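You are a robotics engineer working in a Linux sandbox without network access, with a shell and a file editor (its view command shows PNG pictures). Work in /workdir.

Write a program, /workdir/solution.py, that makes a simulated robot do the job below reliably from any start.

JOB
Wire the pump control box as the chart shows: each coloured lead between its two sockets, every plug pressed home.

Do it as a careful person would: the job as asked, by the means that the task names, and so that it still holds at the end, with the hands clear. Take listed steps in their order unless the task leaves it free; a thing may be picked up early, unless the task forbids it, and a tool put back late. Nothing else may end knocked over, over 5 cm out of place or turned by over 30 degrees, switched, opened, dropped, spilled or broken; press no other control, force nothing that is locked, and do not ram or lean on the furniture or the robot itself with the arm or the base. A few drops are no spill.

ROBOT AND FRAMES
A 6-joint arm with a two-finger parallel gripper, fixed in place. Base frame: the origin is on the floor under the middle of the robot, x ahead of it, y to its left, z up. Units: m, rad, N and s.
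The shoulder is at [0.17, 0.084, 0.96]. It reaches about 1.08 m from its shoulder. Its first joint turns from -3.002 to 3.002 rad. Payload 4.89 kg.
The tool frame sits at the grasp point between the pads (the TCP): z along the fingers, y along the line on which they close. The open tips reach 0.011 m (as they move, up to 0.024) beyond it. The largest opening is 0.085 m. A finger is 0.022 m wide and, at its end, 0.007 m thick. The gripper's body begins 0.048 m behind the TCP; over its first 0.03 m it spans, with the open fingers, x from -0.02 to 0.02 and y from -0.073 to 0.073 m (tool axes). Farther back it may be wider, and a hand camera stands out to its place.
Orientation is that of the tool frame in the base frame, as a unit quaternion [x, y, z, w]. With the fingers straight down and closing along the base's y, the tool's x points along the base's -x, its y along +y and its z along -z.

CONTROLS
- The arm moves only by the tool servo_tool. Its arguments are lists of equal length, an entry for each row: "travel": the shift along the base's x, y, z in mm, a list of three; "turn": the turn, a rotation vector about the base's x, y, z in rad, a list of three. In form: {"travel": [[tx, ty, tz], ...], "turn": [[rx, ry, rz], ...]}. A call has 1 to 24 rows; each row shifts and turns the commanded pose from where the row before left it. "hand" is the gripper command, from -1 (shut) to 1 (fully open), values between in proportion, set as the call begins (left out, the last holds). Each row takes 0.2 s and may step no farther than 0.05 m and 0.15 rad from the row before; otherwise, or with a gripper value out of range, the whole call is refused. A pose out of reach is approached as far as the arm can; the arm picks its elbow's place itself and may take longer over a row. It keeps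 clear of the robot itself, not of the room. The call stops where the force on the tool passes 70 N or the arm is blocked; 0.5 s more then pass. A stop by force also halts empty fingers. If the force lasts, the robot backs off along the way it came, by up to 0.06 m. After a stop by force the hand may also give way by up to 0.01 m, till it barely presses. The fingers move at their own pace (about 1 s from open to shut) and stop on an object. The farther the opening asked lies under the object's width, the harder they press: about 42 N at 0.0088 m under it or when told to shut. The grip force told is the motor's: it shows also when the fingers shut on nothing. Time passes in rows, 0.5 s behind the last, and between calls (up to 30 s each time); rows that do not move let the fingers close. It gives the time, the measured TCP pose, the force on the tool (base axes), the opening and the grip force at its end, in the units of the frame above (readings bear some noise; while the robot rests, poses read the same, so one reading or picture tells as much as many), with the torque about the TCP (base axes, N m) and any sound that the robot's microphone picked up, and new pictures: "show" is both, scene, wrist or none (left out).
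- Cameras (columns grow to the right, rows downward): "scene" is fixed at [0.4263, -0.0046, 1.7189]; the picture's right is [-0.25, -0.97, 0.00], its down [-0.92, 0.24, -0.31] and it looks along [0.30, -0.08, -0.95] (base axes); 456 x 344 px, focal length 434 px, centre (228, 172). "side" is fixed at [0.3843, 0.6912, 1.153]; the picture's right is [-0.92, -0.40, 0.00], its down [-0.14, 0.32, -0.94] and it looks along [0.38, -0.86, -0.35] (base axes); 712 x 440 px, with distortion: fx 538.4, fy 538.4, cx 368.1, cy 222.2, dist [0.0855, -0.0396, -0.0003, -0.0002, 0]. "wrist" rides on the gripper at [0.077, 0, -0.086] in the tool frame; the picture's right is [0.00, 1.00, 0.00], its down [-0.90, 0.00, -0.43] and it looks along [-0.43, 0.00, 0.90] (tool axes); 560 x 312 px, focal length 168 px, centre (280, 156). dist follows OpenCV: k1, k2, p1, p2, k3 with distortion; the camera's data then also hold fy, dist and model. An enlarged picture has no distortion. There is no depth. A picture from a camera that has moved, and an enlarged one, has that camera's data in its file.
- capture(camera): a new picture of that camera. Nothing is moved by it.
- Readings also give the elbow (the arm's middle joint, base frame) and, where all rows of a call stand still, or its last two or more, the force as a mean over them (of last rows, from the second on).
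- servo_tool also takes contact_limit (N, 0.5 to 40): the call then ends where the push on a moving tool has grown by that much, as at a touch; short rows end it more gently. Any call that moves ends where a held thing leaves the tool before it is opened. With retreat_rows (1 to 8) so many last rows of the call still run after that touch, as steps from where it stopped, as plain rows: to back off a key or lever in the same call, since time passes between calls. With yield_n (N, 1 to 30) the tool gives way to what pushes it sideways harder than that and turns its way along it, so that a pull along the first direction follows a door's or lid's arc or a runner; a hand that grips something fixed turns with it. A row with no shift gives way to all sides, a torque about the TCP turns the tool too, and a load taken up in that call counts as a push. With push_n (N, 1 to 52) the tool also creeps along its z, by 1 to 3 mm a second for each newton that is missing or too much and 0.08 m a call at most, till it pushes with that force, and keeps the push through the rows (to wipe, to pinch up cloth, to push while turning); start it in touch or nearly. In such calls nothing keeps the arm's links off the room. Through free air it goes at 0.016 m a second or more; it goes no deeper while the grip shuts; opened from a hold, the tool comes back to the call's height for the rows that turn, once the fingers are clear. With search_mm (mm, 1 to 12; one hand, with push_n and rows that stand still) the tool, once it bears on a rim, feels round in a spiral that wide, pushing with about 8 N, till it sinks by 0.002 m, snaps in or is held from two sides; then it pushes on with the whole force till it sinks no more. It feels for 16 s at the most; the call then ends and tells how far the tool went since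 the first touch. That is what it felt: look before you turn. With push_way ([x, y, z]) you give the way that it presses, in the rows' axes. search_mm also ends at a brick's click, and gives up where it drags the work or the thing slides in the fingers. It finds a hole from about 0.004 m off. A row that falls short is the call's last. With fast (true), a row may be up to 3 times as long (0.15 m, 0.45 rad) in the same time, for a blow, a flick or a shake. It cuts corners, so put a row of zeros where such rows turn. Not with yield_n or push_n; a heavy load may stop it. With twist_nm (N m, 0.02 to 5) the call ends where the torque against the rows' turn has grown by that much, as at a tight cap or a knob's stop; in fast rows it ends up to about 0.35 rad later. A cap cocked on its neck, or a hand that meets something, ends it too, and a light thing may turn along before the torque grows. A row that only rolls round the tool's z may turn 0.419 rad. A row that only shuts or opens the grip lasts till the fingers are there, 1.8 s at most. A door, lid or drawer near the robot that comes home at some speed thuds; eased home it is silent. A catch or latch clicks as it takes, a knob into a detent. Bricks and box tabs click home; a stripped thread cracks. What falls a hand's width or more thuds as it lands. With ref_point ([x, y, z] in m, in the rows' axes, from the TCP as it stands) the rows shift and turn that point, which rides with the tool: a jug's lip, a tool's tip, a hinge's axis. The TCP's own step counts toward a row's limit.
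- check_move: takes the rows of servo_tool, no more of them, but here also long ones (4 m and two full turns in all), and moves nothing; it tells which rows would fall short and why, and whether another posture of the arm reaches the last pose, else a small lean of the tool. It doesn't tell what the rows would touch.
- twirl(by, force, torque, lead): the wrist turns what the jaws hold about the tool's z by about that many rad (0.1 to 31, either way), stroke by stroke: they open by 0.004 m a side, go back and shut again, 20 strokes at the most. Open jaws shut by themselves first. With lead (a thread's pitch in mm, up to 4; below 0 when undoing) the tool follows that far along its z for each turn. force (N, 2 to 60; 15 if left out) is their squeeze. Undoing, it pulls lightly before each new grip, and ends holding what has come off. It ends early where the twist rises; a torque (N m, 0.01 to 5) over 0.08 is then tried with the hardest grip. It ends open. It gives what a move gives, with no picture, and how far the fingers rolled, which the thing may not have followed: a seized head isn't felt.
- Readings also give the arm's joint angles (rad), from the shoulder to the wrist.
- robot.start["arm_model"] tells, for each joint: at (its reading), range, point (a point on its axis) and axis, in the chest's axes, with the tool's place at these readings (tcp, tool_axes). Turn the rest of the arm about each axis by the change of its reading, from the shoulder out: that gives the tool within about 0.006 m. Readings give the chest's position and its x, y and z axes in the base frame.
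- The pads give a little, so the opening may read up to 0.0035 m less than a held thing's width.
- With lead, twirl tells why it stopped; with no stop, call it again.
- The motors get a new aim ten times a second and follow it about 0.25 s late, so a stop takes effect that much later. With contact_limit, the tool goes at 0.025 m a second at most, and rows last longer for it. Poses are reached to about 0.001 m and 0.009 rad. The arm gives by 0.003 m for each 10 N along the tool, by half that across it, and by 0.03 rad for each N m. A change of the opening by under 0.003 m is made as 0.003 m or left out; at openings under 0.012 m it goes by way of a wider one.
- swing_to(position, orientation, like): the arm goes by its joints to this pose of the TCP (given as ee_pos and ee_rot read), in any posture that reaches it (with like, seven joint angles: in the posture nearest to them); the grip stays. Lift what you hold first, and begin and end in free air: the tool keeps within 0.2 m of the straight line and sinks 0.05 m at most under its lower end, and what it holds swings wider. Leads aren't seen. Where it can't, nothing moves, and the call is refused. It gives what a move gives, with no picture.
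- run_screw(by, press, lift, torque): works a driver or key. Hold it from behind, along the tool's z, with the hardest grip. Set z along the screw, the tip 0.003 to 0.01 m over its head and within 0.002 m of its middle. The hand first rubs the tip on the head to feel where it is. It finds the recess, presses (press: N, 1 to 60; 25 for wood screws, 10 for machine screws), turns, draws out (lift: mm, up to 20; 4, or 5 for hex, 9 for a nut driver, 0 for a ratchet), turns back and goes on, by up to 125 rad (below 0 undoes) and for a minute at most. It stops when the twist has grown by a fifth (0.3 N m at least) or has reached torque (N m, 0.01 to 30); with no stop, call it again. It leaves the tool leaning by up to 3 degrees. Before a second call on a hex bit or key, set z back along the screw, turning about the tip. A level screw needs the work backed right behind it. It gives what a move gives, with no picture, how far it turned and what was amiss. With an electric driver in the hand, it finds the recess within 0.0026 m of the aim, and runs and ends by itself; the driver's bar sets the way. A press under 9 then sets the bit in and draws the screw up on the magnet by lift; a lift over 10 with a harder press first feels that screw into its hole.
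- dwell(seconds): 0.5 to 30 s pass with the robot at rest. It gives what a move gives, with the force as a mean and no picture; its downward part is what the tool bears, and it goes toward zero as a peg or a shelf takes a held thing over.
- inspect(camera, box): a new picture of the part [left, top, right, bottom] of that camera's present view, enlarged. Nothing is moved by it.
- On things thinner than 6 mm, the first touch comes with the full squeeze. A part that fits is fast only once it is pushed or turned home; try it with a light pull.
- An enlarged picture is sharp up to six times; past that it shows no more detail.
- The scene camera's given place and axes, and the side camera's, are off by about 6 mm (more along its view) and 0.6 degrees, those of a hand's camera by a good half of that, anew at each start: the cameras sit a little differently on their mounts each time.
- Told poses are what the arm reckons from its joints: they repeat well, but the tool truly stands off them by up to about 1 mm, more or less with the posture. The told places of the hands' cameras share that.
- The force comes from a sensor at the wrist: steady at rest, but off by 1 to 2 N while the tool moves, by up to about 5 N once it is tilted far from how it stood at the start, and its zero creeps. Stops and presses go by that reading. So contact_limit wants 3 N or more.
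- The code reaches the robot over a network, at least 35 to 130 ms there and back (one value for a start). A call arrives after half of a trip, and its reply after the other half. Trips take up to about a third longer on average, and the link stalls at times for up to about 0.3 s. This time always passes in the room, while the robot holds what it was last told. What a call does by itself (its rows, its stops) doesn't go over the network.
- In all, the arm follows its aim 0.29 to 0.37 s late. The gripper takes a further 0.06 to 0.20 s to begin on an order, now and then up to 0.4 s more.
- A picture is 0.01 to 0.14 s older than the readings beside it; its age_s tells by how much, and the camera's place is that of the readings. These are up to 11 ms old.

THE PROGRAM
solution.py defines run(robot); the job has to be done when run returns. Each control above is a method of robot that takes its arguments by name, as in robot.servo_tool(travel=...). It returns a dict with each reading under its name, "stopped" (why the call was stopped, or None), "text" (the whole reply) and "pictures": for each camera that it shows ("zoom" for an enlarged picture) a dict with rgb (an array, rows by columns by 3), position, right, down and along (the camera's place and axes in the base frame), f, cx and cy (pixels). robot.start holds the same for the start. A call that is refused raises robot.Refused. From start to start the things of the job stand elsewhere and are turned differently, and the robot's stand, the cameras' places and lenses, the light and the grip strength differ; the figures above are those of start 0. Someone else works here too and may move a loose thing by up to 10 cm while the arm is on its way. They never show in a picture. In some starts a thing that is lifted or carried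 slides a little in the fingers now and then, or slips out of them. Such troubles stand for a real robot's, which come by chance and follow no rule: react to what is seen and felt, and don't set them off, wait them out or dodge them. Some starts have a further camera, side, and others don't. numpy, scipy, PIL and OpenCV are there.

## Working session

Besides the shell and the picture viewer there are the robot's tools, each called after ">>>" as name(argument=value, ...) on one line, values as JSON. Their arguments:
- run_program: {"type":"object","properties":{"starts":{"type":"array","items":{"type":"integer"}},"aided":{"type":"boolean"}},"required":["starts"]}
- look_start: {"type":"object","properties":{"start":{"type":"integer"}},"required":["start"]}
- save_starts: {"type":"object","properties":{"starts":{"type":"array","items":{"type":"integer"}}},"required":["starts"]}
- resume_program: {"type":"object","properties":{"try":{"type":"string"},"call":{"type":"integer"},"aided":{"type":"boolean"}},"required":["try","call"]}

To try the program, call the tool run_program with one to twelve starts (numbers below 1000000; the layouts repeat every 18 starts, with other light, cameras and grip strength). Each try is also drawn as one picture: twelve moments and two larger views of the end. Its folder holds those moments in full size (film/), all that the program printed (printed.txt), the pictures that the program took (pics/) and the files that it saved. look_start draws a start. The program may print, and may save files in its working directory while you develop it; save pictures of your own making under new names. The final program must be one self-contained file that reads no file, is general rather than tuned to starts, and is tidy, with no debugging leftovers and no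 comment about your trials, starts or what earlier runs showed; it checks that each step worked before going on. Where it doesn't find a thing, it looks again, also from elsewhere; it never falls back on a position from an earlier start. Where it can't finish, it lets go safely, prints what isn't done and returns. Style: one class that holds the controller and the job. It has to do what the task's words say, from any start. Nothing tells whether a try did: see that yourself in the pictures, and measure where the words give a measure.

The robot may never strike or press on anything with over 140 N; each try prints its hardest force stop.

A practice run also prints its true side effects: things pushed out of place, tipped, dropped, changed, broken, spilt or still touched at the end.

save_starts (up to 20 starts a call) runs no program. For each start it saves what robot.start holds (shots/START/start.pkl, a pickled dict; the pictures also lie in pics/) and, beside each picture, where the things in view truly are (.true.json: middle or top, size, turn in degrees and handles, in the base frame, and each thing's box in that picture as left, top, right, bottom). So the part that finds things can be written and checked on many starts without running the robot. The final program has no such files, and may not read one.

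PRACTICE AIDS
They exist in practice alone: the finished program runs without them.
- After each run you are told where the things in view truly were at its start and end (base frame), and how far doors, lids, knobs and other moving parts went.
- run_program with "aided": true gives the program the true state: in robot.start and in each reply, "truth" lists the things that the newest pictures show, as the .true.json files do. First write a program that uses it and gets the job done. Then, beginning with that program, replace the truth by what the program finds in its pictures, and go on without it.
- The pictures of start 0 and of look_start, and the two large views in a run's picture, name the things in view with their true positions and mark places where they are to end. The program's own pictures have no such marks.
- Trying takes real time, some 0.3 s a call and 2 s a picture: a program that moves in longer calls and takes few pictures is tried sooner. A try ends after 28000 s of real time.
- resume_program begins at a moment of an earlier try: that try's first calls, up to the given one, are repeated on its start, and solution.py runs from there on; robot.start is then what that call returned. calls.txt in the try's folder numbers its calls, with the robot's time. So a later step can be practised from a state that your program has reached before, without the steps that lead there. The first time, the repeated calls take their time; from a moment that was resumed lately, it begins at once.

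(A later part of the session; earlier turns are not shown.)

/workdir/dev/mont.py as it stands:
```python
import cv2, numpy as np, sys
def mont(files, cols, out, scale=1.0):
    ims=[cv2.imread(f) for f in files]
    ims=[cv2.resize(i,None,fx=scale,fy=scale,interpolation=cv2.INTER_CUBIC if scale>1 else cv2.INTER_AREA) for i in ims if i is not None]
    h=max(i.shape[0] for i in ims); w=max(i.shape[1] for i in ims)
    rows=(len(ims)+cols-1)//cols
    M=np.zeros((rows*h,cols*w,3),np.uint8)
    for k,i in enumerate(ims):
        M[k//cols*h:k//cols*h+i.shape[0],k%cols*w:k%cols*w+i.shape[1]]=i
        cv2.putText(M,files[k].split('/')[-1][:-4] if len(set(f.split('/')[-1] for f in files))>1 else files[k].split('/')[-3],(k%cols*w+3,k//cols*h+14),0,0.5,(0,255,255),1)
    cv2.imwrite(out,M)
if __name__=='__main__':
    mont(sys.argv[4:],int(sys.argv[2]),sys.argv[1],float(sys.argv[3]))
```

>>> run_program(starts=[0], aided=true)

```text
start 0: the program ran to its end; ended at 10 s after 11 calls; force stops 0; side effects: none; picture: runs/002_start0/film.png
truly, at the start (base frame, m): brown lead middle [0.816, 0.166, 0.743]; brown plug middle [0.842, 0.107, 0.746], turned 4.0 degrees; brown plug middle [0.8, 0.104, 0.746], turned 4.0 degrees; red lead middle [0.722, 0.175, 0.743]; red plug middle [0.755, 0.122, 0.746], turned 16.0 degrees; red plug middle [0.715, 0.111, 0.746], turned 16.0 degrees; blue lead middle [0.69, 0.262, 0.743]; blue plug middle [0.695, 0.196, 0.746], turned -14.0 degrees; blue plug middle [0.654, 0.206, 0.746], turned -14.0 degrees; green lead middle [0.593, 0.189, 0.742]; green plug middle [0.58, 0.094, 0.746], turned -20.0 degrees; green plug middle [0.541, 0.109, 0.746], turned -20.0 degrees; black lead middle [0.827, -0.346,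 0.743]; black plug middle [0.865, -0.294, 0.746], turned -17.0 degrees; black plug middle [0.825, -0.282, 0.746], turned -17.0 degrees; orange lead middle [0.71, -0.372, 0.743]
truly, at the end (base frame, m): brown lead middle [0.816, 0.166, 0.743]; brown plug middle [0.842, 0.107, 0.746], turned 4.0 degrees; brown plug middle [0.8, 0.104, 0.746], turned 4.0 degrees; red lead middle [0.722, 0.175, 0.743]; red plug middle [0.755, 0.122, 0.746], turned 16.0 degrees; red plug middle [0.715, 0.111, 0.746], turned 16.0 degrees; blue lead middle [0.69, 0.262, 0.743]; blue plug middle [0.695, 0.196, 0.746], turned -14.0 degrees; blue plug middle [0.654, 0.206, 0.746], turned -14.0 degrees; green lead middle [0.593, 0.189, 0.742]; green plug middle [0.58, 0.094, 0.746], turned -20.0 degrees; green plug middle [0.541, 0.109, 0.746], turned -20.0 degrees; black lead middle [0.827, -0.346, 0.743]; black plug middle [0.865, -0.294, 0.746], turned -17.0 degrees; black plug middle [0.825, -0.282, 0.746], turned -17.0 degrees; orange lead middle [0.71, -0.372, 0.743]
2], 'yaw': 16.0, 'tilt': 90, 'foot_top_z': [0.738, 0.754]}, {'name': 'red plug', 'centre': [0.715, 0.111, 0.746], 'size': [0.013, 0.013, 0.042], 'yaw': 16.0, 'tilt': 90, 'foot_top_z': [0.738, 0.754]}, {'name': 'blue lead', 'centre': [0.69, 0.262, 0.743], 'corners': [[0.699, 0.216, 0.746], [0.712, 0.285, 0.742], [0.681, 0.291, 0.742], [0.659, 0.226, 0.746]], 'top_z': 0.746}, {'name': 'blue plug', 'centre': [0.695, 0.196, 0.746], 'size': [0.013, 0.013, 0.042], 'yaw': -14.0, 'tilt': 90, 'foot_top_z': [0.738, 0.754]}, {'name': 'blue plug', 'centre': [0.654, 0.206, 0.746], 'size': [0.013, 0.013, 0.042], 'yaw': -14.0, 'tilt': 90, 'foot_top_z': [0.738, 0.754]}, {'name': 'green lead', 'centre': [0.593, 0.189, 0.742], 'corners':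 [[0.587, 0.113, 0.746], [0.627, 0.233, 0.742], [0.599, 0.248, 0.742], [0.548, 0.128, 0.746]], 'top_z': 0.746}, {'name': 'green plug', 'centre': [0.58, 0.094, 0.746], 'size': [0.013, 0.013, 0.042], 'yaw': -20.0, 'tilt': 90, 'foot_top_z': [0.738, 0.754]}, {'name': 'green plug', 'centre': [0.541, 0.109, 0.746], 'size': [0.013, 0.013, 0.042], 'yaw': -20.0, 'tilt': 90, 'foot_top_z': [0.738, 0.754]}, {'name': 'black lead', 'centre': [0.827, -0.346, 0.743], 'corners': [[0.835, -0.374, 0.742], [0.859, -0.314, 0.746], [0.818, -0.301, 0.746], [0.803, -0.365, 0.742]], 'top_z': 0.746}, {'name': 'black plug', 'centre': [0.865, -0.294, 0.746], 'size': [0.013, 0.013, 0.042], 'yaw': -17.0, 'tilt': 90, 'foot_top_z': [0.738, 0.754]}, {'name': 'black plug', 'centre': [0.825, -0.282, 0.746], 'size': [0.013, 0.013, 0.042], 'yaw': -17.0, 'tilt': 90, 'foot_top_z': [0.738, 0.754]}, {'name': 'orange lead', 'centre': [0.71, -0.372, 0.743], 'corners': [[0.704, -0.407, 0.742], [0.733, -0.398, 0.742], [0.716, -0.322, 0.746], [0.676, -0.336, 0.746]], 'top_z': 0.746}]
{'position': array([0.5025, 0.0998, 0.9055]), 'right': array([ 1.e-03,  1.e+00, -9.e-04]), 'down': array([ 9.025e-01, -5.000e-04,  4.308e-01]), 'along': array([ 0.4308, -0.0013, -0.9025]), 'f': 375.4, 'cx': 280.0, 'cy': 213.9, 'age_s': 0.032} (312, 560, 3)
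clock: 9.6
ee_pos: [0.5793, 0.1005, 0.8198]
ee_rot: [0.0, 1.0, 0.001, 0.0]
wrist_force: [-0.5, 0.0, 0.8]
mean force: [-0.52, -0.09, 0.79]
wrist_torque: [0.01, -0.11, -0.01]
opening: 0.0
grip_force: 29.6
joint angles: [-0.065, 0.368, 0.0, 2.053, 2.421, 1.569, -0.065]
elbow: [0.213, -0.0031, 1.356]
joints allow a turn about the tool's z of: [2.967, -2.967]
chest position: [-0.0002, -0.0, 0.96]
chest axes: [[1.0, 0.0, 0.0], [0.0, 1.0, 0.0], [0.0, 0.0, 1.0]]
```

```bash
cd /workdir; ls -R runs/002_start0; cat runs/002_start0/calls.txt; grep -v "^\[{" runs/002_start0/printed.txt | cut -c1-300
```

```text
runs/002_start0:
calls.txt
film
film.png
pics
printed.txt
solution.py

runs/002_start0/film:
00_0s.png
01_0s.png
02_4s.png
03_4s.png
04_4s.png
05_7s.png
06_7s.png
07_10s.png
08_10s.png
09_10s.png
10_10s.png
11_10s.png

runs/002_start0/pics:
000_scene.json
000_scene.png
000_side.json
000_side.png
000_wrist.json
000_wrist.png
001_zoom.json
001_zoom.png
002_zoom.json
002_zoom.png
003_zoom.json
003_zoom.png
004_zoom.json
004_zoom.png
006_scene.json
006_scene.png
006_wrist.json
006_wrist.png
007_zoom.json
007_zoom.png
009_scene.json
009_scene.png
009_wrist.json
009_wrist.png
010_zoom.json
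010_zoom.png
011_scene.json
011_scene.png
011_wrist.json
011_wrist.png
1 0.1 s inspect
2 0.1 s inspect
3 0.2 s inspect
4 0.2 s inspect
5 1.3 s dwell
6 3.8 s servo_tool
7 3.8 s inspect
8 4.9 s dwell
9 6.6 s servo_tool
10 6.6 s inspect
11 9.6 s servo_tool
2.46 times; it has an f, cx and cy of its own
{'position': array([ 0.4263, -0.0046,  1.7189]), 'right': array([-0.2501, -0.9682,  0.    ]), 'down': array([-0.9189,  0.2374, -0.3149]), 'along': array([ 0.3049, -0.0788, -0.9491]), 'f': 1067.3, 'cx': 235.4, 'cy': 152.3, 'age_s': 0.018} (344, 456, 3)
{'position': array([ 0.4263, -0.0046,  1.7189]), 'right': array([-0.2501, -0.9682,  0.    ]), 'down': array([-0.9189,  0.2374, -0.3149]), 'along': array([ 0.3049, -0.0788, -0.9491]), 'f': 2490.3, 'cx': 744.0, 'cy': 183.5, 'age_s': 0.035} (344, 456, 3)
clock: 3.8
ee_pos: [0.7004, -0.0596, 0.9001]
ee_rot: [0.0, 1.0, 0.0, -0.002]
wrist_force: [0.4, 0.0, 0.4]
wrist_torque: [0.01, 0.03, -0.02]
opening: 0.0851
grip_force: 0.0
joint angles: [-0.302, 0.466, 0.0, 1.632, 2.094, 1.573, -0.302]
elbow: [0.245, -0.0501, 1.3401]
joints allow a turn about the tool's z of: [3.316, -2.618]
chest position: [-0.0002, -0.0, 0.96]
chest axes: [[1.0, 0.0001, 0.0], [-0.0001, 1.0, 0.0], [0.0, 0.0, 1.0]]
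{'position': array([ 0.6238, -0.0601,  0.9857]), 'right': array([ 7.e-04,  1.e+00, -5.e-04]), 'down': array([ 9.041e-01, -4.000e-04,  4.274e-01]), 'along': array([ 4.274e-01, -7.000e-04, -9.041e-01]), 'f': 292.0, 'cx': 280.0, 'cy': 235.7, 'age_s': 0.02} (312, 560, 3)
clock: 6.6
ee_pos: [0.5794, 0.1004, 0.82]
ee_rot: [0.0, 1.0, -0.001, 0.0]
wrist_force: [-0.6, 0.1, 0.8]
wrist_torque: [0.0, -0.11, -0.01]
opening: 0.0851
grip_force: 0.0
joint angles: [-0.065, 0.368, 0.0, 2.053, 2.421, 1.573, -0.065]
elbow: [0.2129, -0.003, 1.357]
joints allow a turn about the tool's z of: [2.967, -2.967]
chest position: [-0.0002, -0.0, 0.96]
chest axes: [[1.0, 0.0001, 0.0], [-0.0001, 1.0, 0.0], [0.0, 0.0, 1.0]]
{'position': array([0.5025, 0.0998, 0.9055]), 'right': array([ 1.e-03,  1.e+00, -9.e-04]), 'down': array([ 9.025e-01, -5.000e-04,  4.308e-01]), 'along': array([ 0.4308, -0.0013, -0.9025]), 'f': 375.4, 'cx': 280.0, 'cy': 213.9, 'age_s': 0.032} (312, 560, 3)
clock: 9.6
ee_pos: [0.5793, 0.1005, 0.8198]
ee_rot: [0.0, 1.0, 0.001, 0.0]
wrist_force: [-0.5, 0.0, 0.8]
mean force: [-0.52, -0.09, 0.79]
wrist_torque: [0.01, -0.11, -0.01]
opening: 0.0
grip_force: 29.6
joint angles: [-0.065, 0.368, 0.0, 2.053, 2.421, 1.569, -0.065]
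elbow: [0.213, -0.0031, 1.356]
joints allow a turn about the tool's z of: [2.967, -2.967]
chest position: [-0.0002, -0.0, 0.96]
chest axes: [[1.0, 0.0, 0.0], [0.0, 1.0, 0.0], [0.0, 0.0, 1.0]]
```

```bash
cd /workdir; P=runs/002_start0/pics; python3 dev/mont.py dev/m1.png 2 1.3 $P/001_zoom.png $P/002_zoom.png $P/003_zoom.png $P/004_zoom.png;  python3 dev/mont.py dev/m2.png 2 1.6 $P/006_wrist.png $P/007_zoom.png $P/009_wrist.png $P/010_zoom.png $P/011_wrist.png $P/011_scene.png
```

```text
(no output)
```

View /workdir/dev/m1.png

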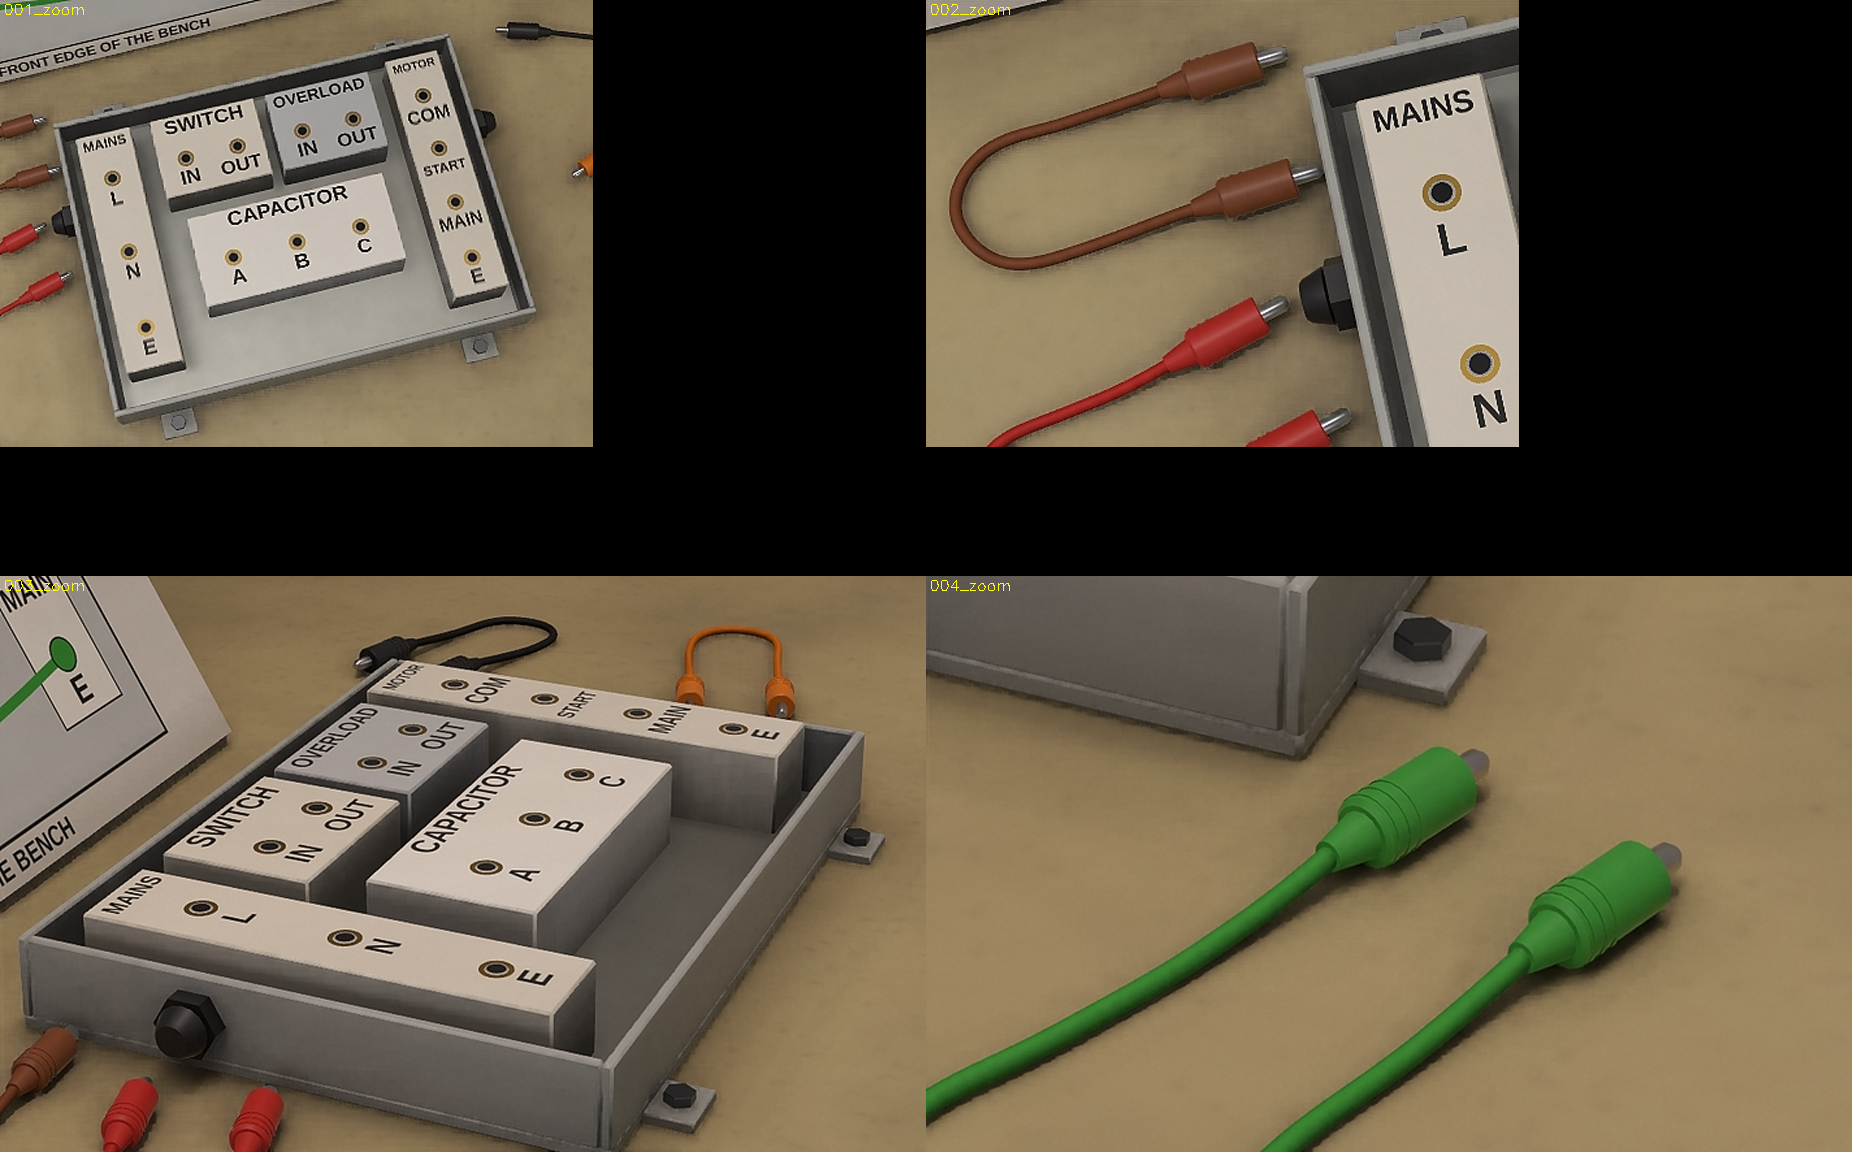

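View /workdir/dev/m2.png

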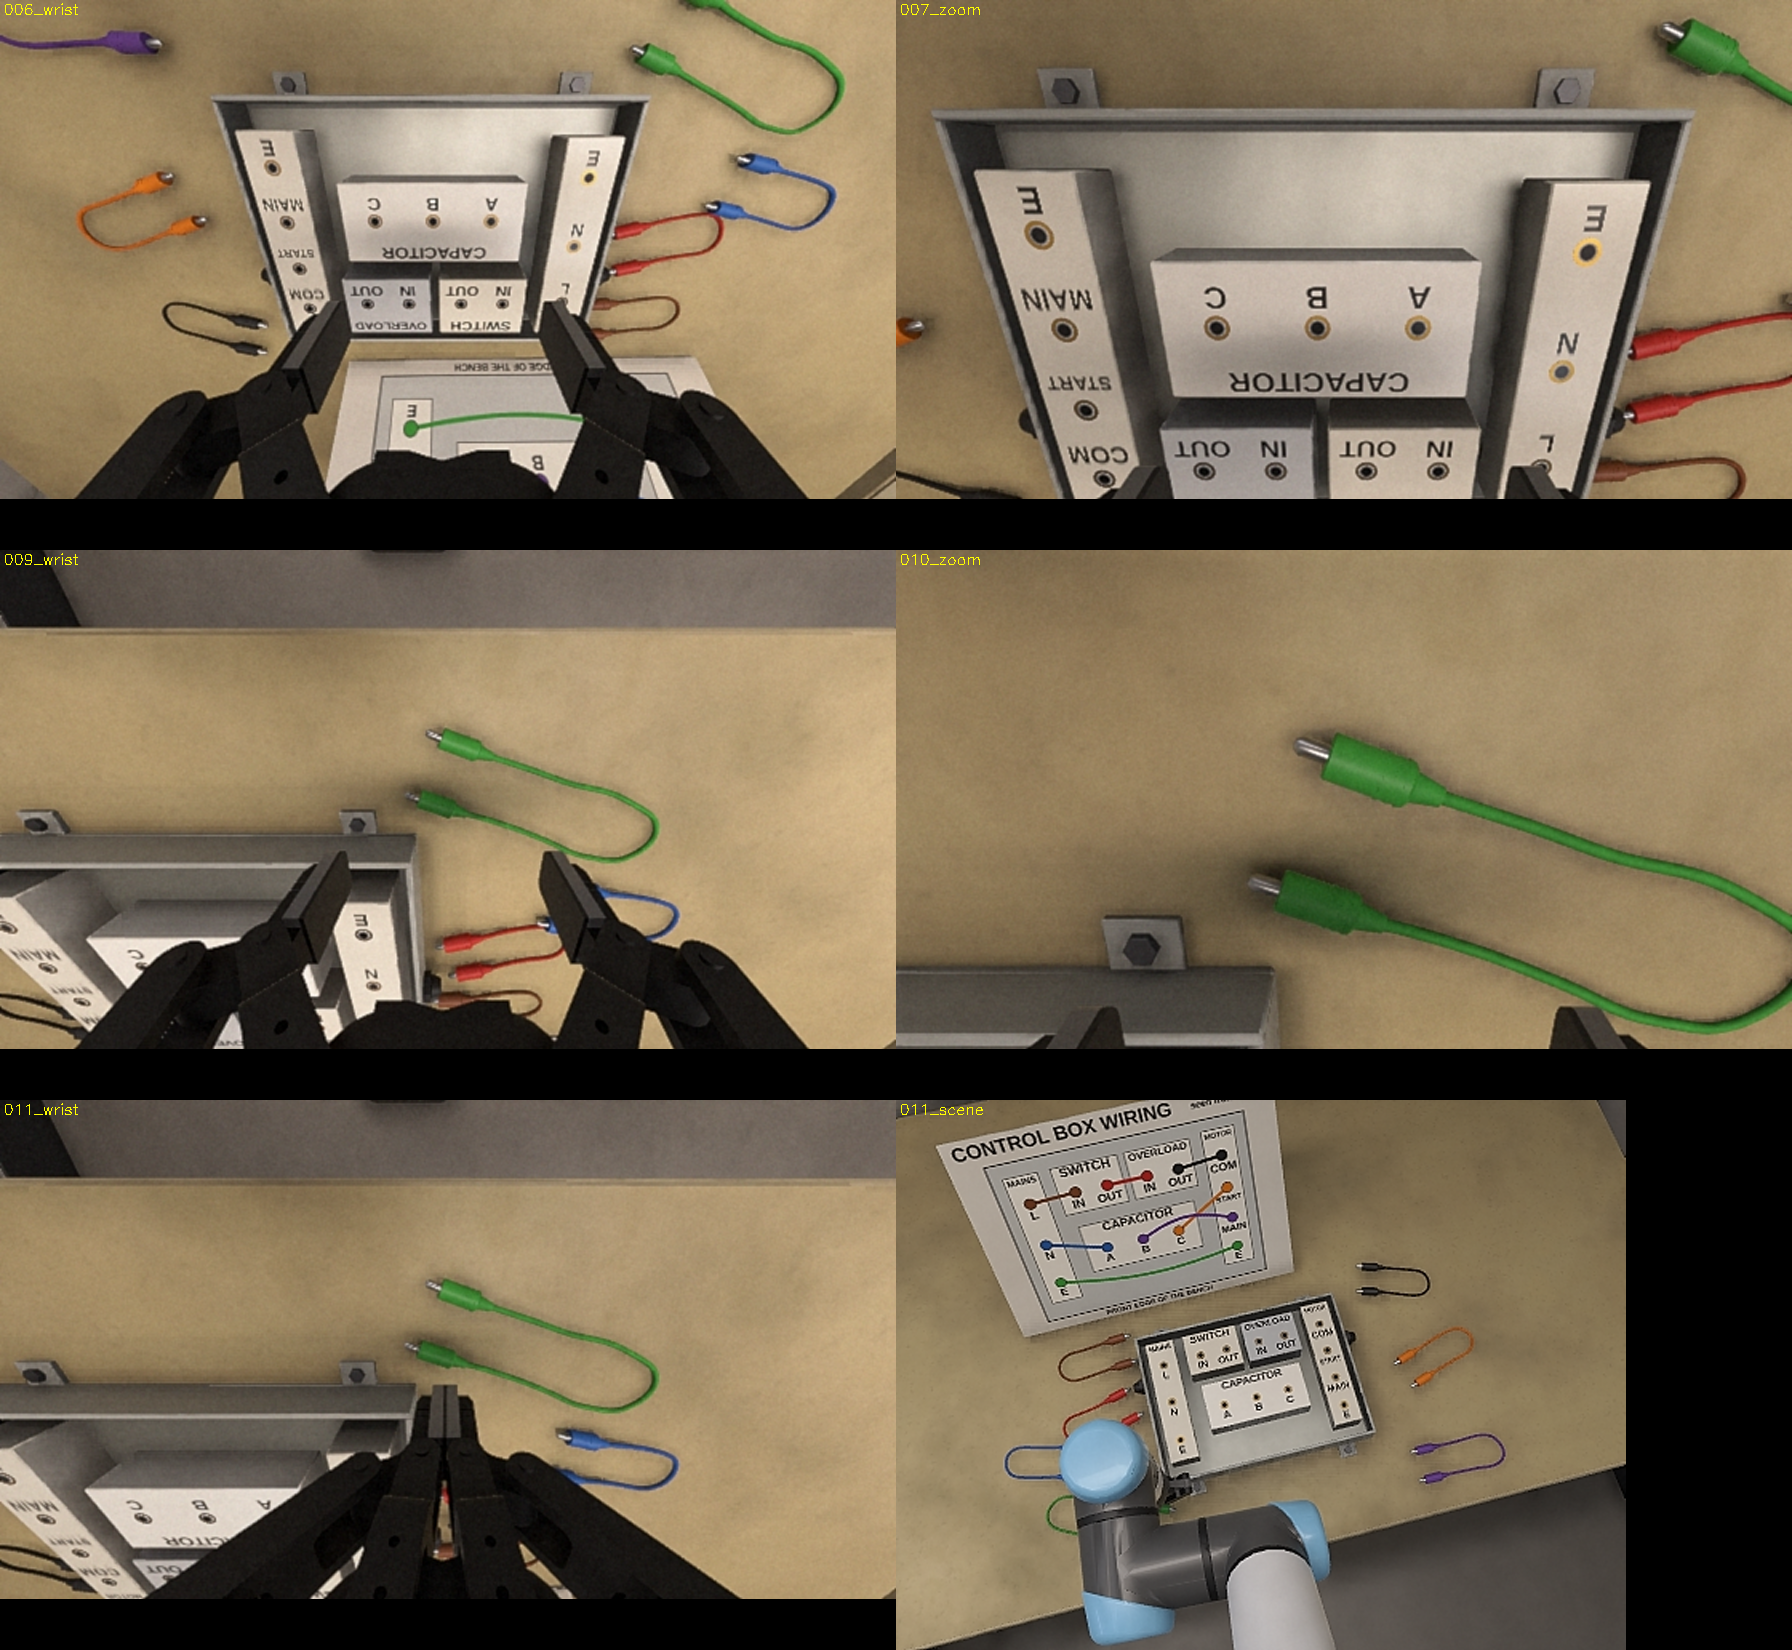

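```bash
cd /workdir; cat > dev/lib.py <<'E'
import numpy as np, time
from scipy.spatial.transform import Rotation as Rot
Z=np.array([0,0,1.])
def unit(v): v=np.asarray(v,float); return v/np.linalg.norm(v)
def frame(z,x):
    z=unit(z); x=unit(np.asarray(x,float)-z*np.dot(x,z)); return np.column_stack([x,np.cross(z,x),z])
def az(a): return np.array([np.cos(np.radians(a)),np.sin(np.radians(a)),0])
def proj(c,P):
    d=np.asarray(P)-c['position']; z=d@c['along']
    return np.stack([c['cx']+c['f']*(d@c['right'])/z,c['cy']+c['f']*(d@c['down'])/z],-1)
class A:
    def __init__(s,robot): s.r=robot; s.last=robot.start; s.cams=dict(robot.start['pictures']); s.t0=time.time()
    @property
    def p(s): return np.array(s.last['ee_pos'])
    @property
    def R(s): return Rot.from_quat(s.last['ee_rot']).as_matrix()
    def go(s,p=None,R=None,step=0.04,rstep=0.14,ref=None,tag='',**kw):
        R=s.R if R is None else R
        ref=np.zeros(3) if ref is None else np.asarray(ref)
        a=s.p+s.R@ref
        p=a if p is None else np.asarray(p,float)
        rv=Rot.from_matrix(R@s.R.T).as_rotvec()
        n=int(max(1,np.ceil(np.linalg.norm(p-a)/step),np.ceil(np.linalg.norm(rv)/rstep)))
        R0=s.R
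        pts=[a+(p-a)*k/n-Rot.from_rotvec(rv*k/n).as_matrix()@R0@ref for k in range(n+1)]
        tr=(np.diff(pts,axis=0)*1000).tolist()
        for i in range(0,n,24):
            t=tr[i:i+24]
            s.last=s.r.servo_tool(travel=t,turn=[rv.__truediv__(n).tolist()]*len(t),**kw)
            if s.last['stopped']: break
        s.rep(tag,np.linalg.norm(s.p+s.R@ref-p))
        return s.last
    def rep(s,tag,err=0):
        l=s.last
        print(f"{tag} t={l['clock']} real={time.time()-s.t0:.0f} p={l['ee_pos']} err={err*1000:.1f} F={l['wrist_force']} T={l['wrist_torque']} open={l['opening']} g={l['grip_force']} q={l['joint angles']} stop={l['stopped']}", [x for x in l['text'].split('\n') if 'sound' in x or 'click' in x or 'heard' in x])
    def hand(s,w,n=1,**kw):
        s.last=s.r.servo_tool(travel=[[0,0,0]]*n,turn=[[0,0,0]]*n,hand=float(np.clip(w/0.085*2-1,-1,1)),**kw); s.rep('hand'); return s.last
    def zoom(s,cam,P,half):
        c=s.cams[cam] if cam!='wrist' else s.wcam()
        u=proj(c,P); h=half*c['f']/((np.asarray(P)-c['position'])@c['along'])
        H,W={'wrist':(312,560),'scene':(344,456),'side':(440,712)}[cam]
        w=h*W/H
        b=[max(0,u[0]-w),max(0,u[1]-h),min(W,u[0]+w),min(H,u[1]+h)]
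        try: r=s.r.inspect(camera=cam,box=[int(round(x)) for x in b])
        except Exception as e: print('zoom refused',e); return None
        return r
    def wcam(s):
        R=s.R
        return dict(position=s.p+R@[0.077,0,-0.086],right=R[:,1],down=R@[-0.9026,0,-0.4305],along=R@[-0.4305,0,0.9026],f=168.5,cx=280,cy=156)
def truth(r,name): return [t for t in r.get('truth',[]) if t['name']==name]
E
cat > solution.py <<'E'
import sys,os
sys.path.insert(0,'/workdir/dev')
from lib import *
def run(robot):
    print(os.getcwd())
    a=A(robot)
    a.go([0.6,0.2,0.95],frame(-Z,az(180)),hand=-0.7)
    a.zoom('side',a.p+[0,0,0.08],0.12)
    a.go(None,frame(-Z,az(155)))
    a.zoom('side',a.p+[0,0,0.08],0.12)
    a.zoom('side',a.p+[0,0,0.0],0.04)
    a.go(None,frame(-Z,az(245)))
    a.zoom('side',a.p+[0,0,0.08],0.12)
    a.zoom('side',a.p+[0,0,0.0],0.04)
    a.hand(0.085)
    for p,y in [([0.72,-0.06,0.9],180),([0.77,-0.06,0.87],180),([0.72,-0.13,0.88],240),([0.72,0.0,0.88],120)]:
        a.go(p,frame(-Z,az(y)),show='wrist')
        r=a.zoom('wrist',[0.72,-0.06,0.78],0.1)
        print([t['name'] for t in r['truth']])
E
```

```text
(no output)
```

>>> run_program(starts=[0], aided=true)

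```text
start 0: the program ran to its end; ended at 20 s after 17 calls; force stops 0; side effects: none; picture: runs/003_start0/film.png
truly, at the start (base frame, m): brown lead middle [0.816, 0.166, 0.743]; brown plug middle [0.842, 0.107, 0.746], turned 4.0 degrees; brown plug middle [0.8, 0.104, 0.746], turned 4.0 degrees; red lead middle [0.722, 0.175, 0.743]; red plug middle [0.755, 0.122, 0.746], turned 16.0 degrees; red plug middle [0.715, 0.111, 0.746], turned 16.0 degrees; blue lead middle [0.69, 0.262, 0.743]; blue plug middle [0.695, 0.196, 0.746], turned -14.0 degrees; blue plug middle [0.654, 0.206, 0.746], turned -14.0 degrees; green lead middle [0.593, 0.189, 0.742]; green plug middle [0.58, 0.094, 0.746], turned -20.0 degrees; green plug middle [0.541, 0.109, 0.746], turned -20.0 degrees; black lead middle [0.827, -0.346, 0.743]; black plug middle [0.865, -0.294, 0.746], turned -17.0 degrees; black plug middle [0.825, -0.282, 0.746], turned -17.0 degrees; orange lead middle [0.71, -0.372, 0.743]
truly, at the end (base frame, m): brown lead middle [0.816, 0.166, 0.743]; brown plug middle [0.842, 0.107, 0.746], turned 4.0 degrees; brown plug middle [0.8, 0.104, 0.746], turned 4.0 degrees; red lead middle [0.722, 0.175, 0.743]; red plug middle [0.755, 0.122, 0.746], turned 16.0 degrees; red plug middle [0.715, 0.111, 0.746], turned 16.0 degrees; blue lead middle [0.69, 0.262, 0.743]; blue plug middle [0.695, 0.196, 0.746], turned -14.0 degrees; blue plug middle [0.654, 0.206, 0.746], turned -14.0 degrees; green lead middle [0.593, 0.189, 0.742]; green plug middle [0.58, 0.094, 0.746], turned -20.0 degrees; green plug middle [0.541, 0.109, 0.746], turned -20.0 degrees; black lead middle [0.827, -0.346, 0.743]; black plug middle [0.865, -0.294,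 0.746], turned -17.0 degrees; black plug middle [0.825, -0.282, 0.746], turned -17.0 degrees; orange lead middle [0.71, -0.372, 0.743]
/workdir/runs/003_start0
 t=3.5 real=1 p=[0.5994, 0.2003, 0.9492] err=1.0 F=[-0.8, 0.5, 0.7] T=[-0.07, -0.14, -0.03] open=0.0127 g=0.0 q=[0.12, 0.264, 0.0, 1.782, 2.046, 1.571, 0.122] stop=None []
 t=5.1 real=2 p=[0.5994, 0.2, 0.9493] err=0.3 F=[0.0, 0.1, 0.2] T=[-0.01, -0.03, 0.0] open=0.0127 g=0.0 q=[0.12, 0.264, 0.0, 1.782, 2.046, 1.571, 0.559] stop=None []
 t=8.3 real=4 p=[0.5994, 0.2, 0.9494] err=0.1 F=[-0.1, -0.4, 1.1] T=[0.06, -0.04, -0.02] open=0.0127 g=0.0 q=[0.119, 0.264, 0.0, 1.782, 2.044, 1.566, -1.018] stop=None []
hand t=10.3 real=6 p=[0.5994, 0.2, 0.9494] err=0.0 F=[0.1, -0.2, 1.2] T=[0.03, -0.02, -0.02] open=0.0851 g=0.0 q=[0.119, 0.264, 0.0, 1.782, 2.044, 1.567, -1.016] stop=None []
 t=12.9 real=7 p=[0.7196, -0.0603, 0.9005] err=0.7 F=[0.1, 0.1, 0.4] T=[-0.01, -0.01, -0.01] open=0.0851 g=0.0 q=[-0.293, 0.508, 0.0, 1.564, 2.065, 1.574, -0.297] stop=None []
['brown lead', 'brown plug', 'brown plug', 'red lead', 'red plug', 'red plug', 'blue lead', 'blue plug', 'blue plug', 'green lead', 'green plug', 'green plug', 'black lead', 'black plug', 'black plug', 'orange lead']
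 t=14.1 real=8 p=[0.7702, -0.0595, 0.8698] err=0.6 F=[-0.2, 0.0, 0.4] T=[0.01, -0.05, -0.01] open=0.0851 g=0.1 q=[-0.271, 0.646, 0.0, 1.424, 2.072, 1.576, -0.274] stop=None []
['brown lead', 'brown plug', 'brown plug', 'red lead', 'red plug', 'red plug', 'blue lead', 'blue plug', 'blue plug', 'green lead', 'green plug', 'green plug', 'black lead', 'black plug', 'black plug', 'orange lead']
 t=16.4 real=9 p=[0.7198, -0.13, 0.8799] err=0.2 F=[0.1, 0.6, 0.3] T=[-0.07, -0.01, 0.0] open=0.0851 g=0.1 q=[-0.398, 0.55, 0.0, 1.557, 2.105, 1.564, -1.442] stop=None []
['brown lead', 'brown plug', 'brown plug', 'red lead', 'red plug', 'red plug', 'blue lead', 'blue plug', 'blue plug', 'green lead', 'green plug', 'green plug', 'black lead', 'black plug', 'black plug', 'orange lead']
 t=20.2 real=11 p=[0.7203, 0.0003, 0.8801] err=0.4 F=[-0.4, 0.2, 0.4] T=[0.0, -0.08, -0.01] open=0.0851 g=0.1 q=[-0.204, 0.525, 0.0, 1.597, 2.119, 1.571, 0.841] stop=None []
['brown lead', 'brown plug', 'brown plug', 'red lead', 'red plug', 'red plug', 'blue lead', 'blue plug', 'blue plug', 'green lead', 'green plug', 'green plug', 'black lead', 'black plug', 'black plug', 'orange lead']
```

```bash
cd /workdir; ls runs runs/*/pics | tail -40
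```

```text
010_zoom.json
010_zoom.png
011_scene.json
011_scene.png
011_wrist.json
011_wrist.png

runs/003_start0/pics:
000_scene.json
000_scene.png
000_side.json
000_side.png
000_wrist.json
000_wrist.png
002_zoom.json
002_zoom.png
005_zoom.json
005_zoom.png
006_zoom.json
006_zoom.png
008_zoom.json
008_zoom.png
009_zoom.json
009_zoom.png
012_wrist.json
012_wrist.png
013_zoom.json
013_zoom.png
014_wrist.json
014_wrist.png
015_zoom.json
015_zoom.png
016_wrist.json
016_wrist.png
018_zoom.json
018_zoom.png
019_wrist.json
019_wrist.png
020_zoom.json
020_zoom.png
```

```bash
cd /workdir; P=runs/003_start0/pics; python3 dev/mont.py dev/m1.png 2 1.2 $P/002_zoom.png $P/005_zoom.png $P/006_zoom.png $P/008_zoom.png $P/009_zoom.png $P/015_zoom.png; cat $P/005_zoom.json $P/008_zoom.json
```

```text
{"position": [0.3843, 0.6912, 1.153], "right": [-0.9159, -0.4014, 0.0], "down": [-0.1423, 0.3246, -0.9351], "along": [0.3753, -0.8565, -0.3544], "f": 1011.4, "cx": 355.1, "cy": 357.8, "age_s": 0.025}{"position": [0.3843, 0.6912, 1.153], "right": [-0.9159, -0.4014, 0.0], "down": [-0.1423, 0.3246, -0.9351], "along": [0.3753, -0.8565, -0.3544], "f": 1011.4, "cx": 355.1, "cy": 357.8, "age_s": 0.047}
```

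View /workdir/dev/m1.png

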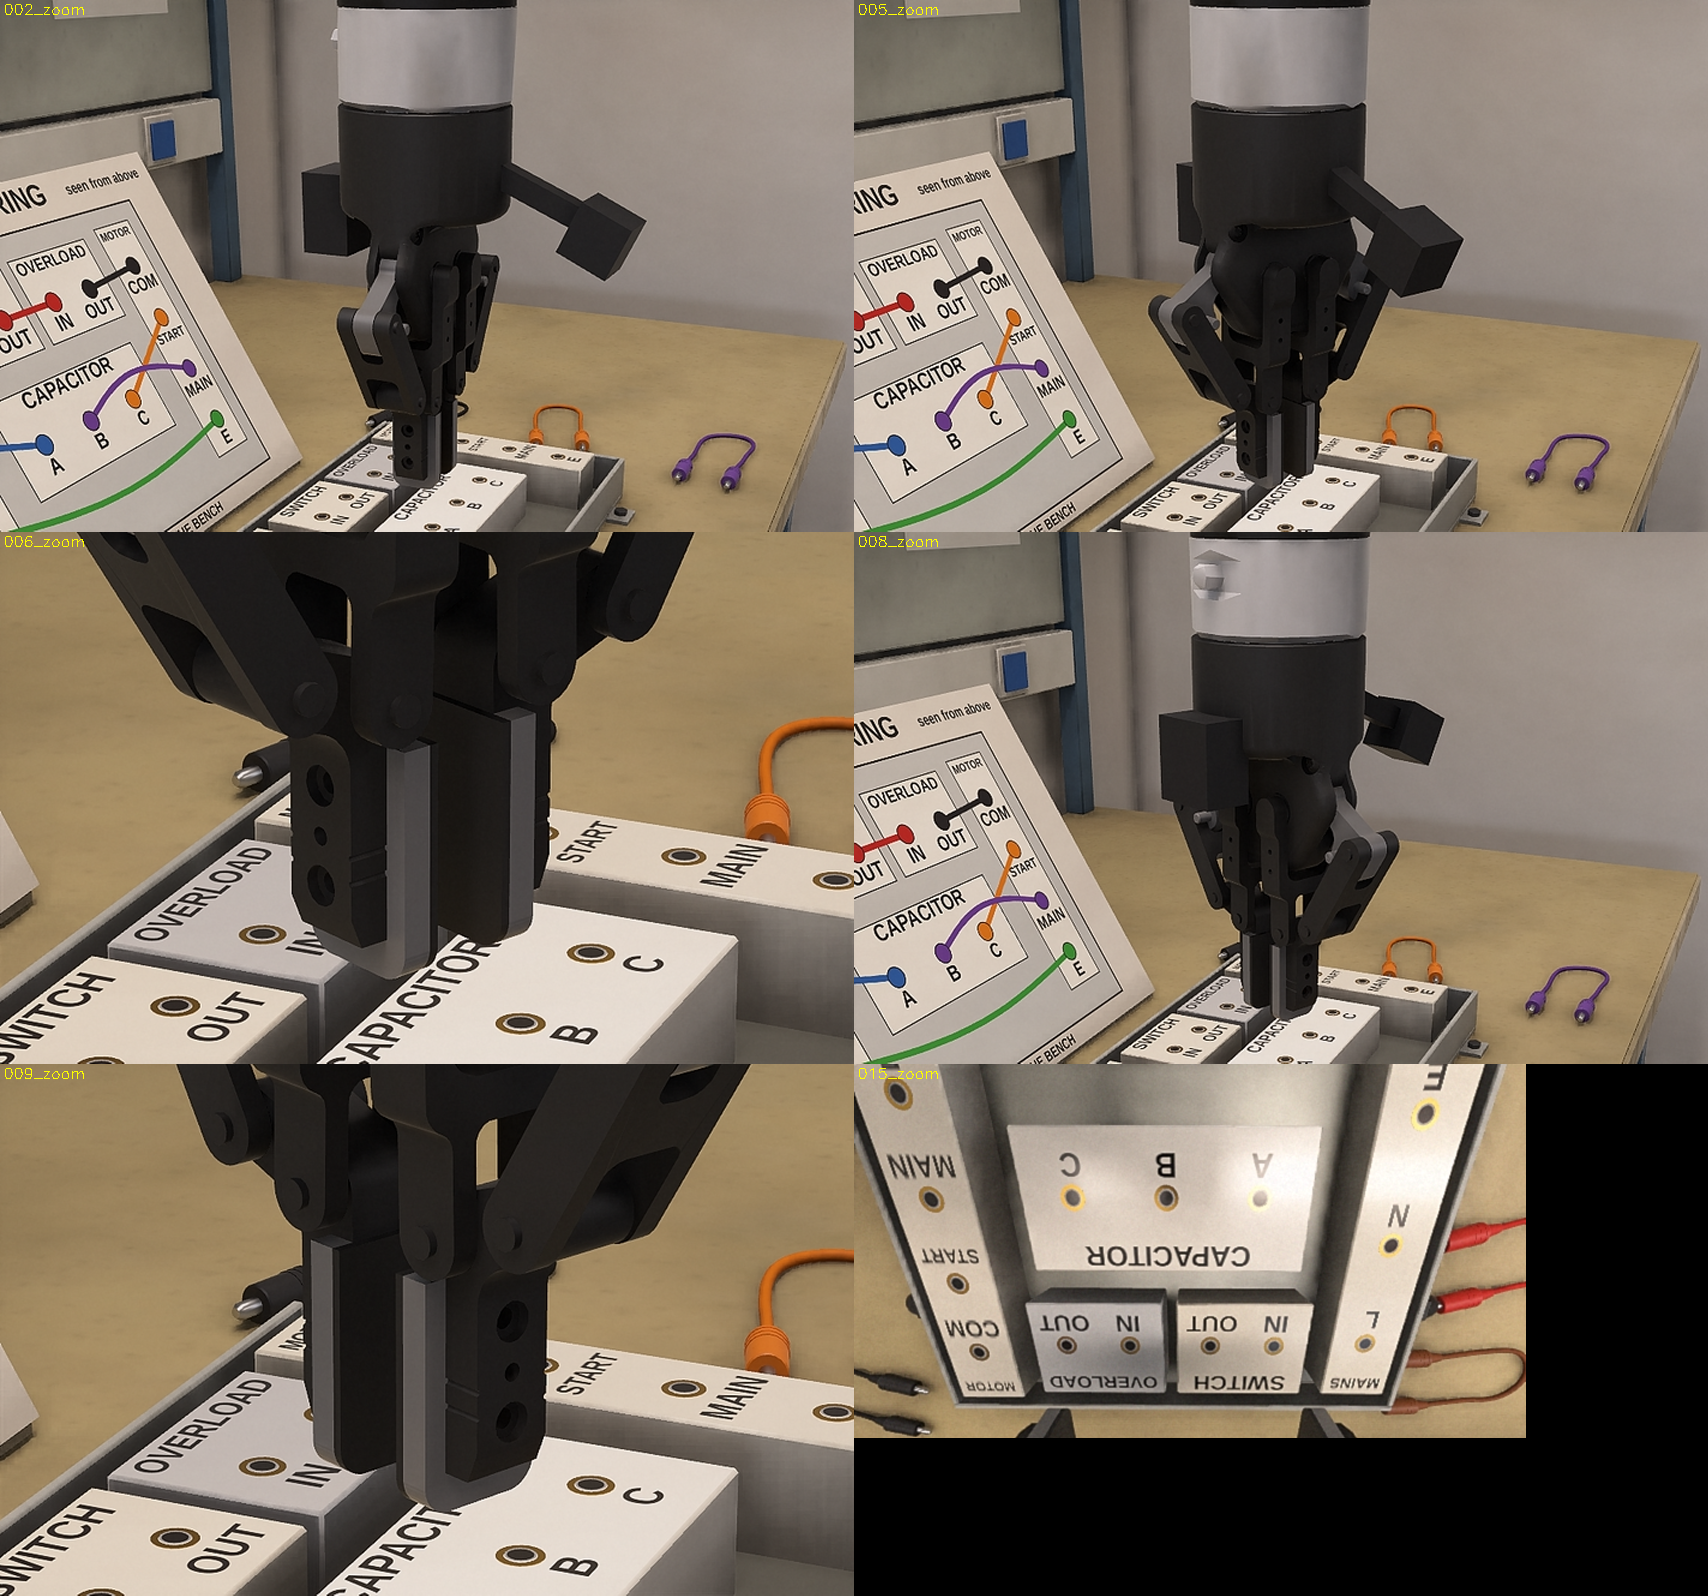

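```bash
cd /workdir; cat > dev/vis.py <<'E'
import cv2, json, numpy as np
def load(f):
    c={k:(np.array(v) if isinstance(v,list) else v) for k,v in json.load(open(f.replace('.png','.json'))).items()}
    c['rgb']=cv2.imread(f)[:,:,::-1].copy(); return c
def proj(c,P):
    d=np.asarray(P)-c['position']; z=d@c['along']
    return np.stack([c['cx']+c['f']*(d@c['right'])/z,c['cy']+c['f']*(d@c['down'])/z],-1)
def ray(c,u):
    u=np.asarray(u,float)
    d=c['along']+((u[...,0:1]-c['cx'])*c['right']+(u[...,1:2]-c['cy'])*c['down'])/c['f']; return d/np.linalg.norm(d,axis=-1,keepdims=True)
def rect(c,z,x0,x1,y0,y1,res):
    xs=np.arange(x1,x0,-res); ys=np.arange(y1,y0,-res)
    P=np.stack(np.broadcast_arrays(xs[:,None],ys[None,:],z),-1)
    u=(proj(c,P)-0.5).astype(np.float32)
    return cv2.remap(c['rgb'],u[...,0],u[...,1],cv2.INTER_LINEAR)
E
cat > dev/t1.py <<'E'
from vis import *
P='../runs/003_start0/pics/'
cs=[load(P+f'{i:03d}_zoom.png') for i in (13,15,18,20)]
out=[]
for z in (0.772,0.778,0.784):
    out.append(np.mean([rect(c,z,0.6,0.85,-0.22,0.1,0.0005) for c in cs],0))
out.append(rect(cs[1],0.778,0.6,0.85,-0.22,0.1,0.0005))
cv2.imwrite('m1.png',np.vstack([np.hstack(out[:2]),np.hstack(out[2:])])[:,:,::-1])
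E
cd dev; python3 t1.py
```

```text
[ WARN:0@0.490] global loadsave.cpp:1063 imwrite_ Unsupported depth image for selected encoder is fallbacked to CV_8U.
```

View /workdir/dev/m1.png

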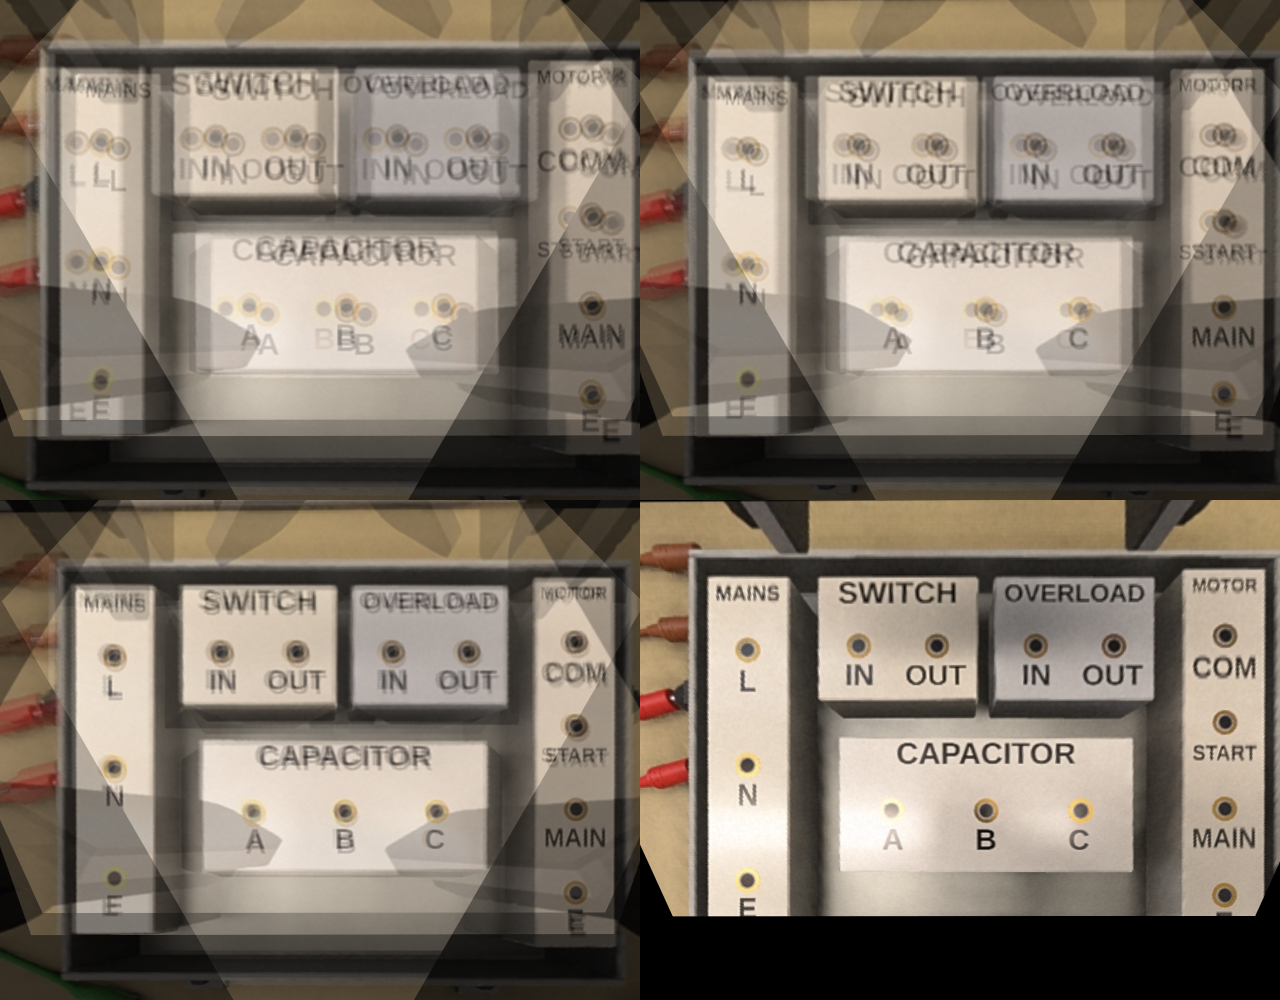

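```bash
cd /workdir; cat > solution.py <<'E'
import sys,os
sys.path.insert(0,'/workdir/dev')
from lib import *
def pl(r,n):
    for t in r.get('truth',[]):
        if t['name'].startswith(n): print('   ',t)
def run(robot):
    a=A(robot)
    c=np.array([0.654,0.206,0.7465]); d=az(-104); th=np.radians(55)
    R=frame(-np.cos(th)*Z+np.sin(th)*d, Z)
    corner=np.array([-0.011,0,0.024])
    # plug centre is at s=11
    target=c-d*0.004-Z*0.006
    a.go([0.6,0.2,0.95],frame(-Z,az(180)),hand=0.03/0.085*2-1)
    a.go(target+Z*0.06,R,ref=corner,show='wrist')
    a.go(target+Z*0.01,R,ref=corner)
    a.go(target-Z*0.003,R,ref=corner,contact_limit=4,step=0.003,show='wrist')
    print(a.p+a.R@corner)
    a.zoom('side',c,0.04)
    a.go(a.p+Z*0.001)
    r=a.hand(0,show='wrist'); pl(r,'blue')
    a.zoom('side',c,0.04)
    r=a.go(a.p+Z*0.04,show='wrist'); pl(r,'blue')
    a.zoom('side',a.p,0.1)
    r=a.go(a.p+Z*0.12,show='wrist'); pl(r,'blue')
    a.zoom('side',a.p-Z*0.05,0.1)
    R2=Rot.from_rotvec(np.cross(d,-Z)*np.pi/2).as_matrix()@R
    r=a.go(None,R2,ref=corner,show='wrist'); pl(r,'blue')
    a.zoom('side',a.p-Z*0.05,0.1)
    a.zoom('side',a.p-Z*0.01,0.04)
    a.zoom('wrist',a.p+a.R@[0,0,0.025],0.03)
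E
```

```text
(no output)
```

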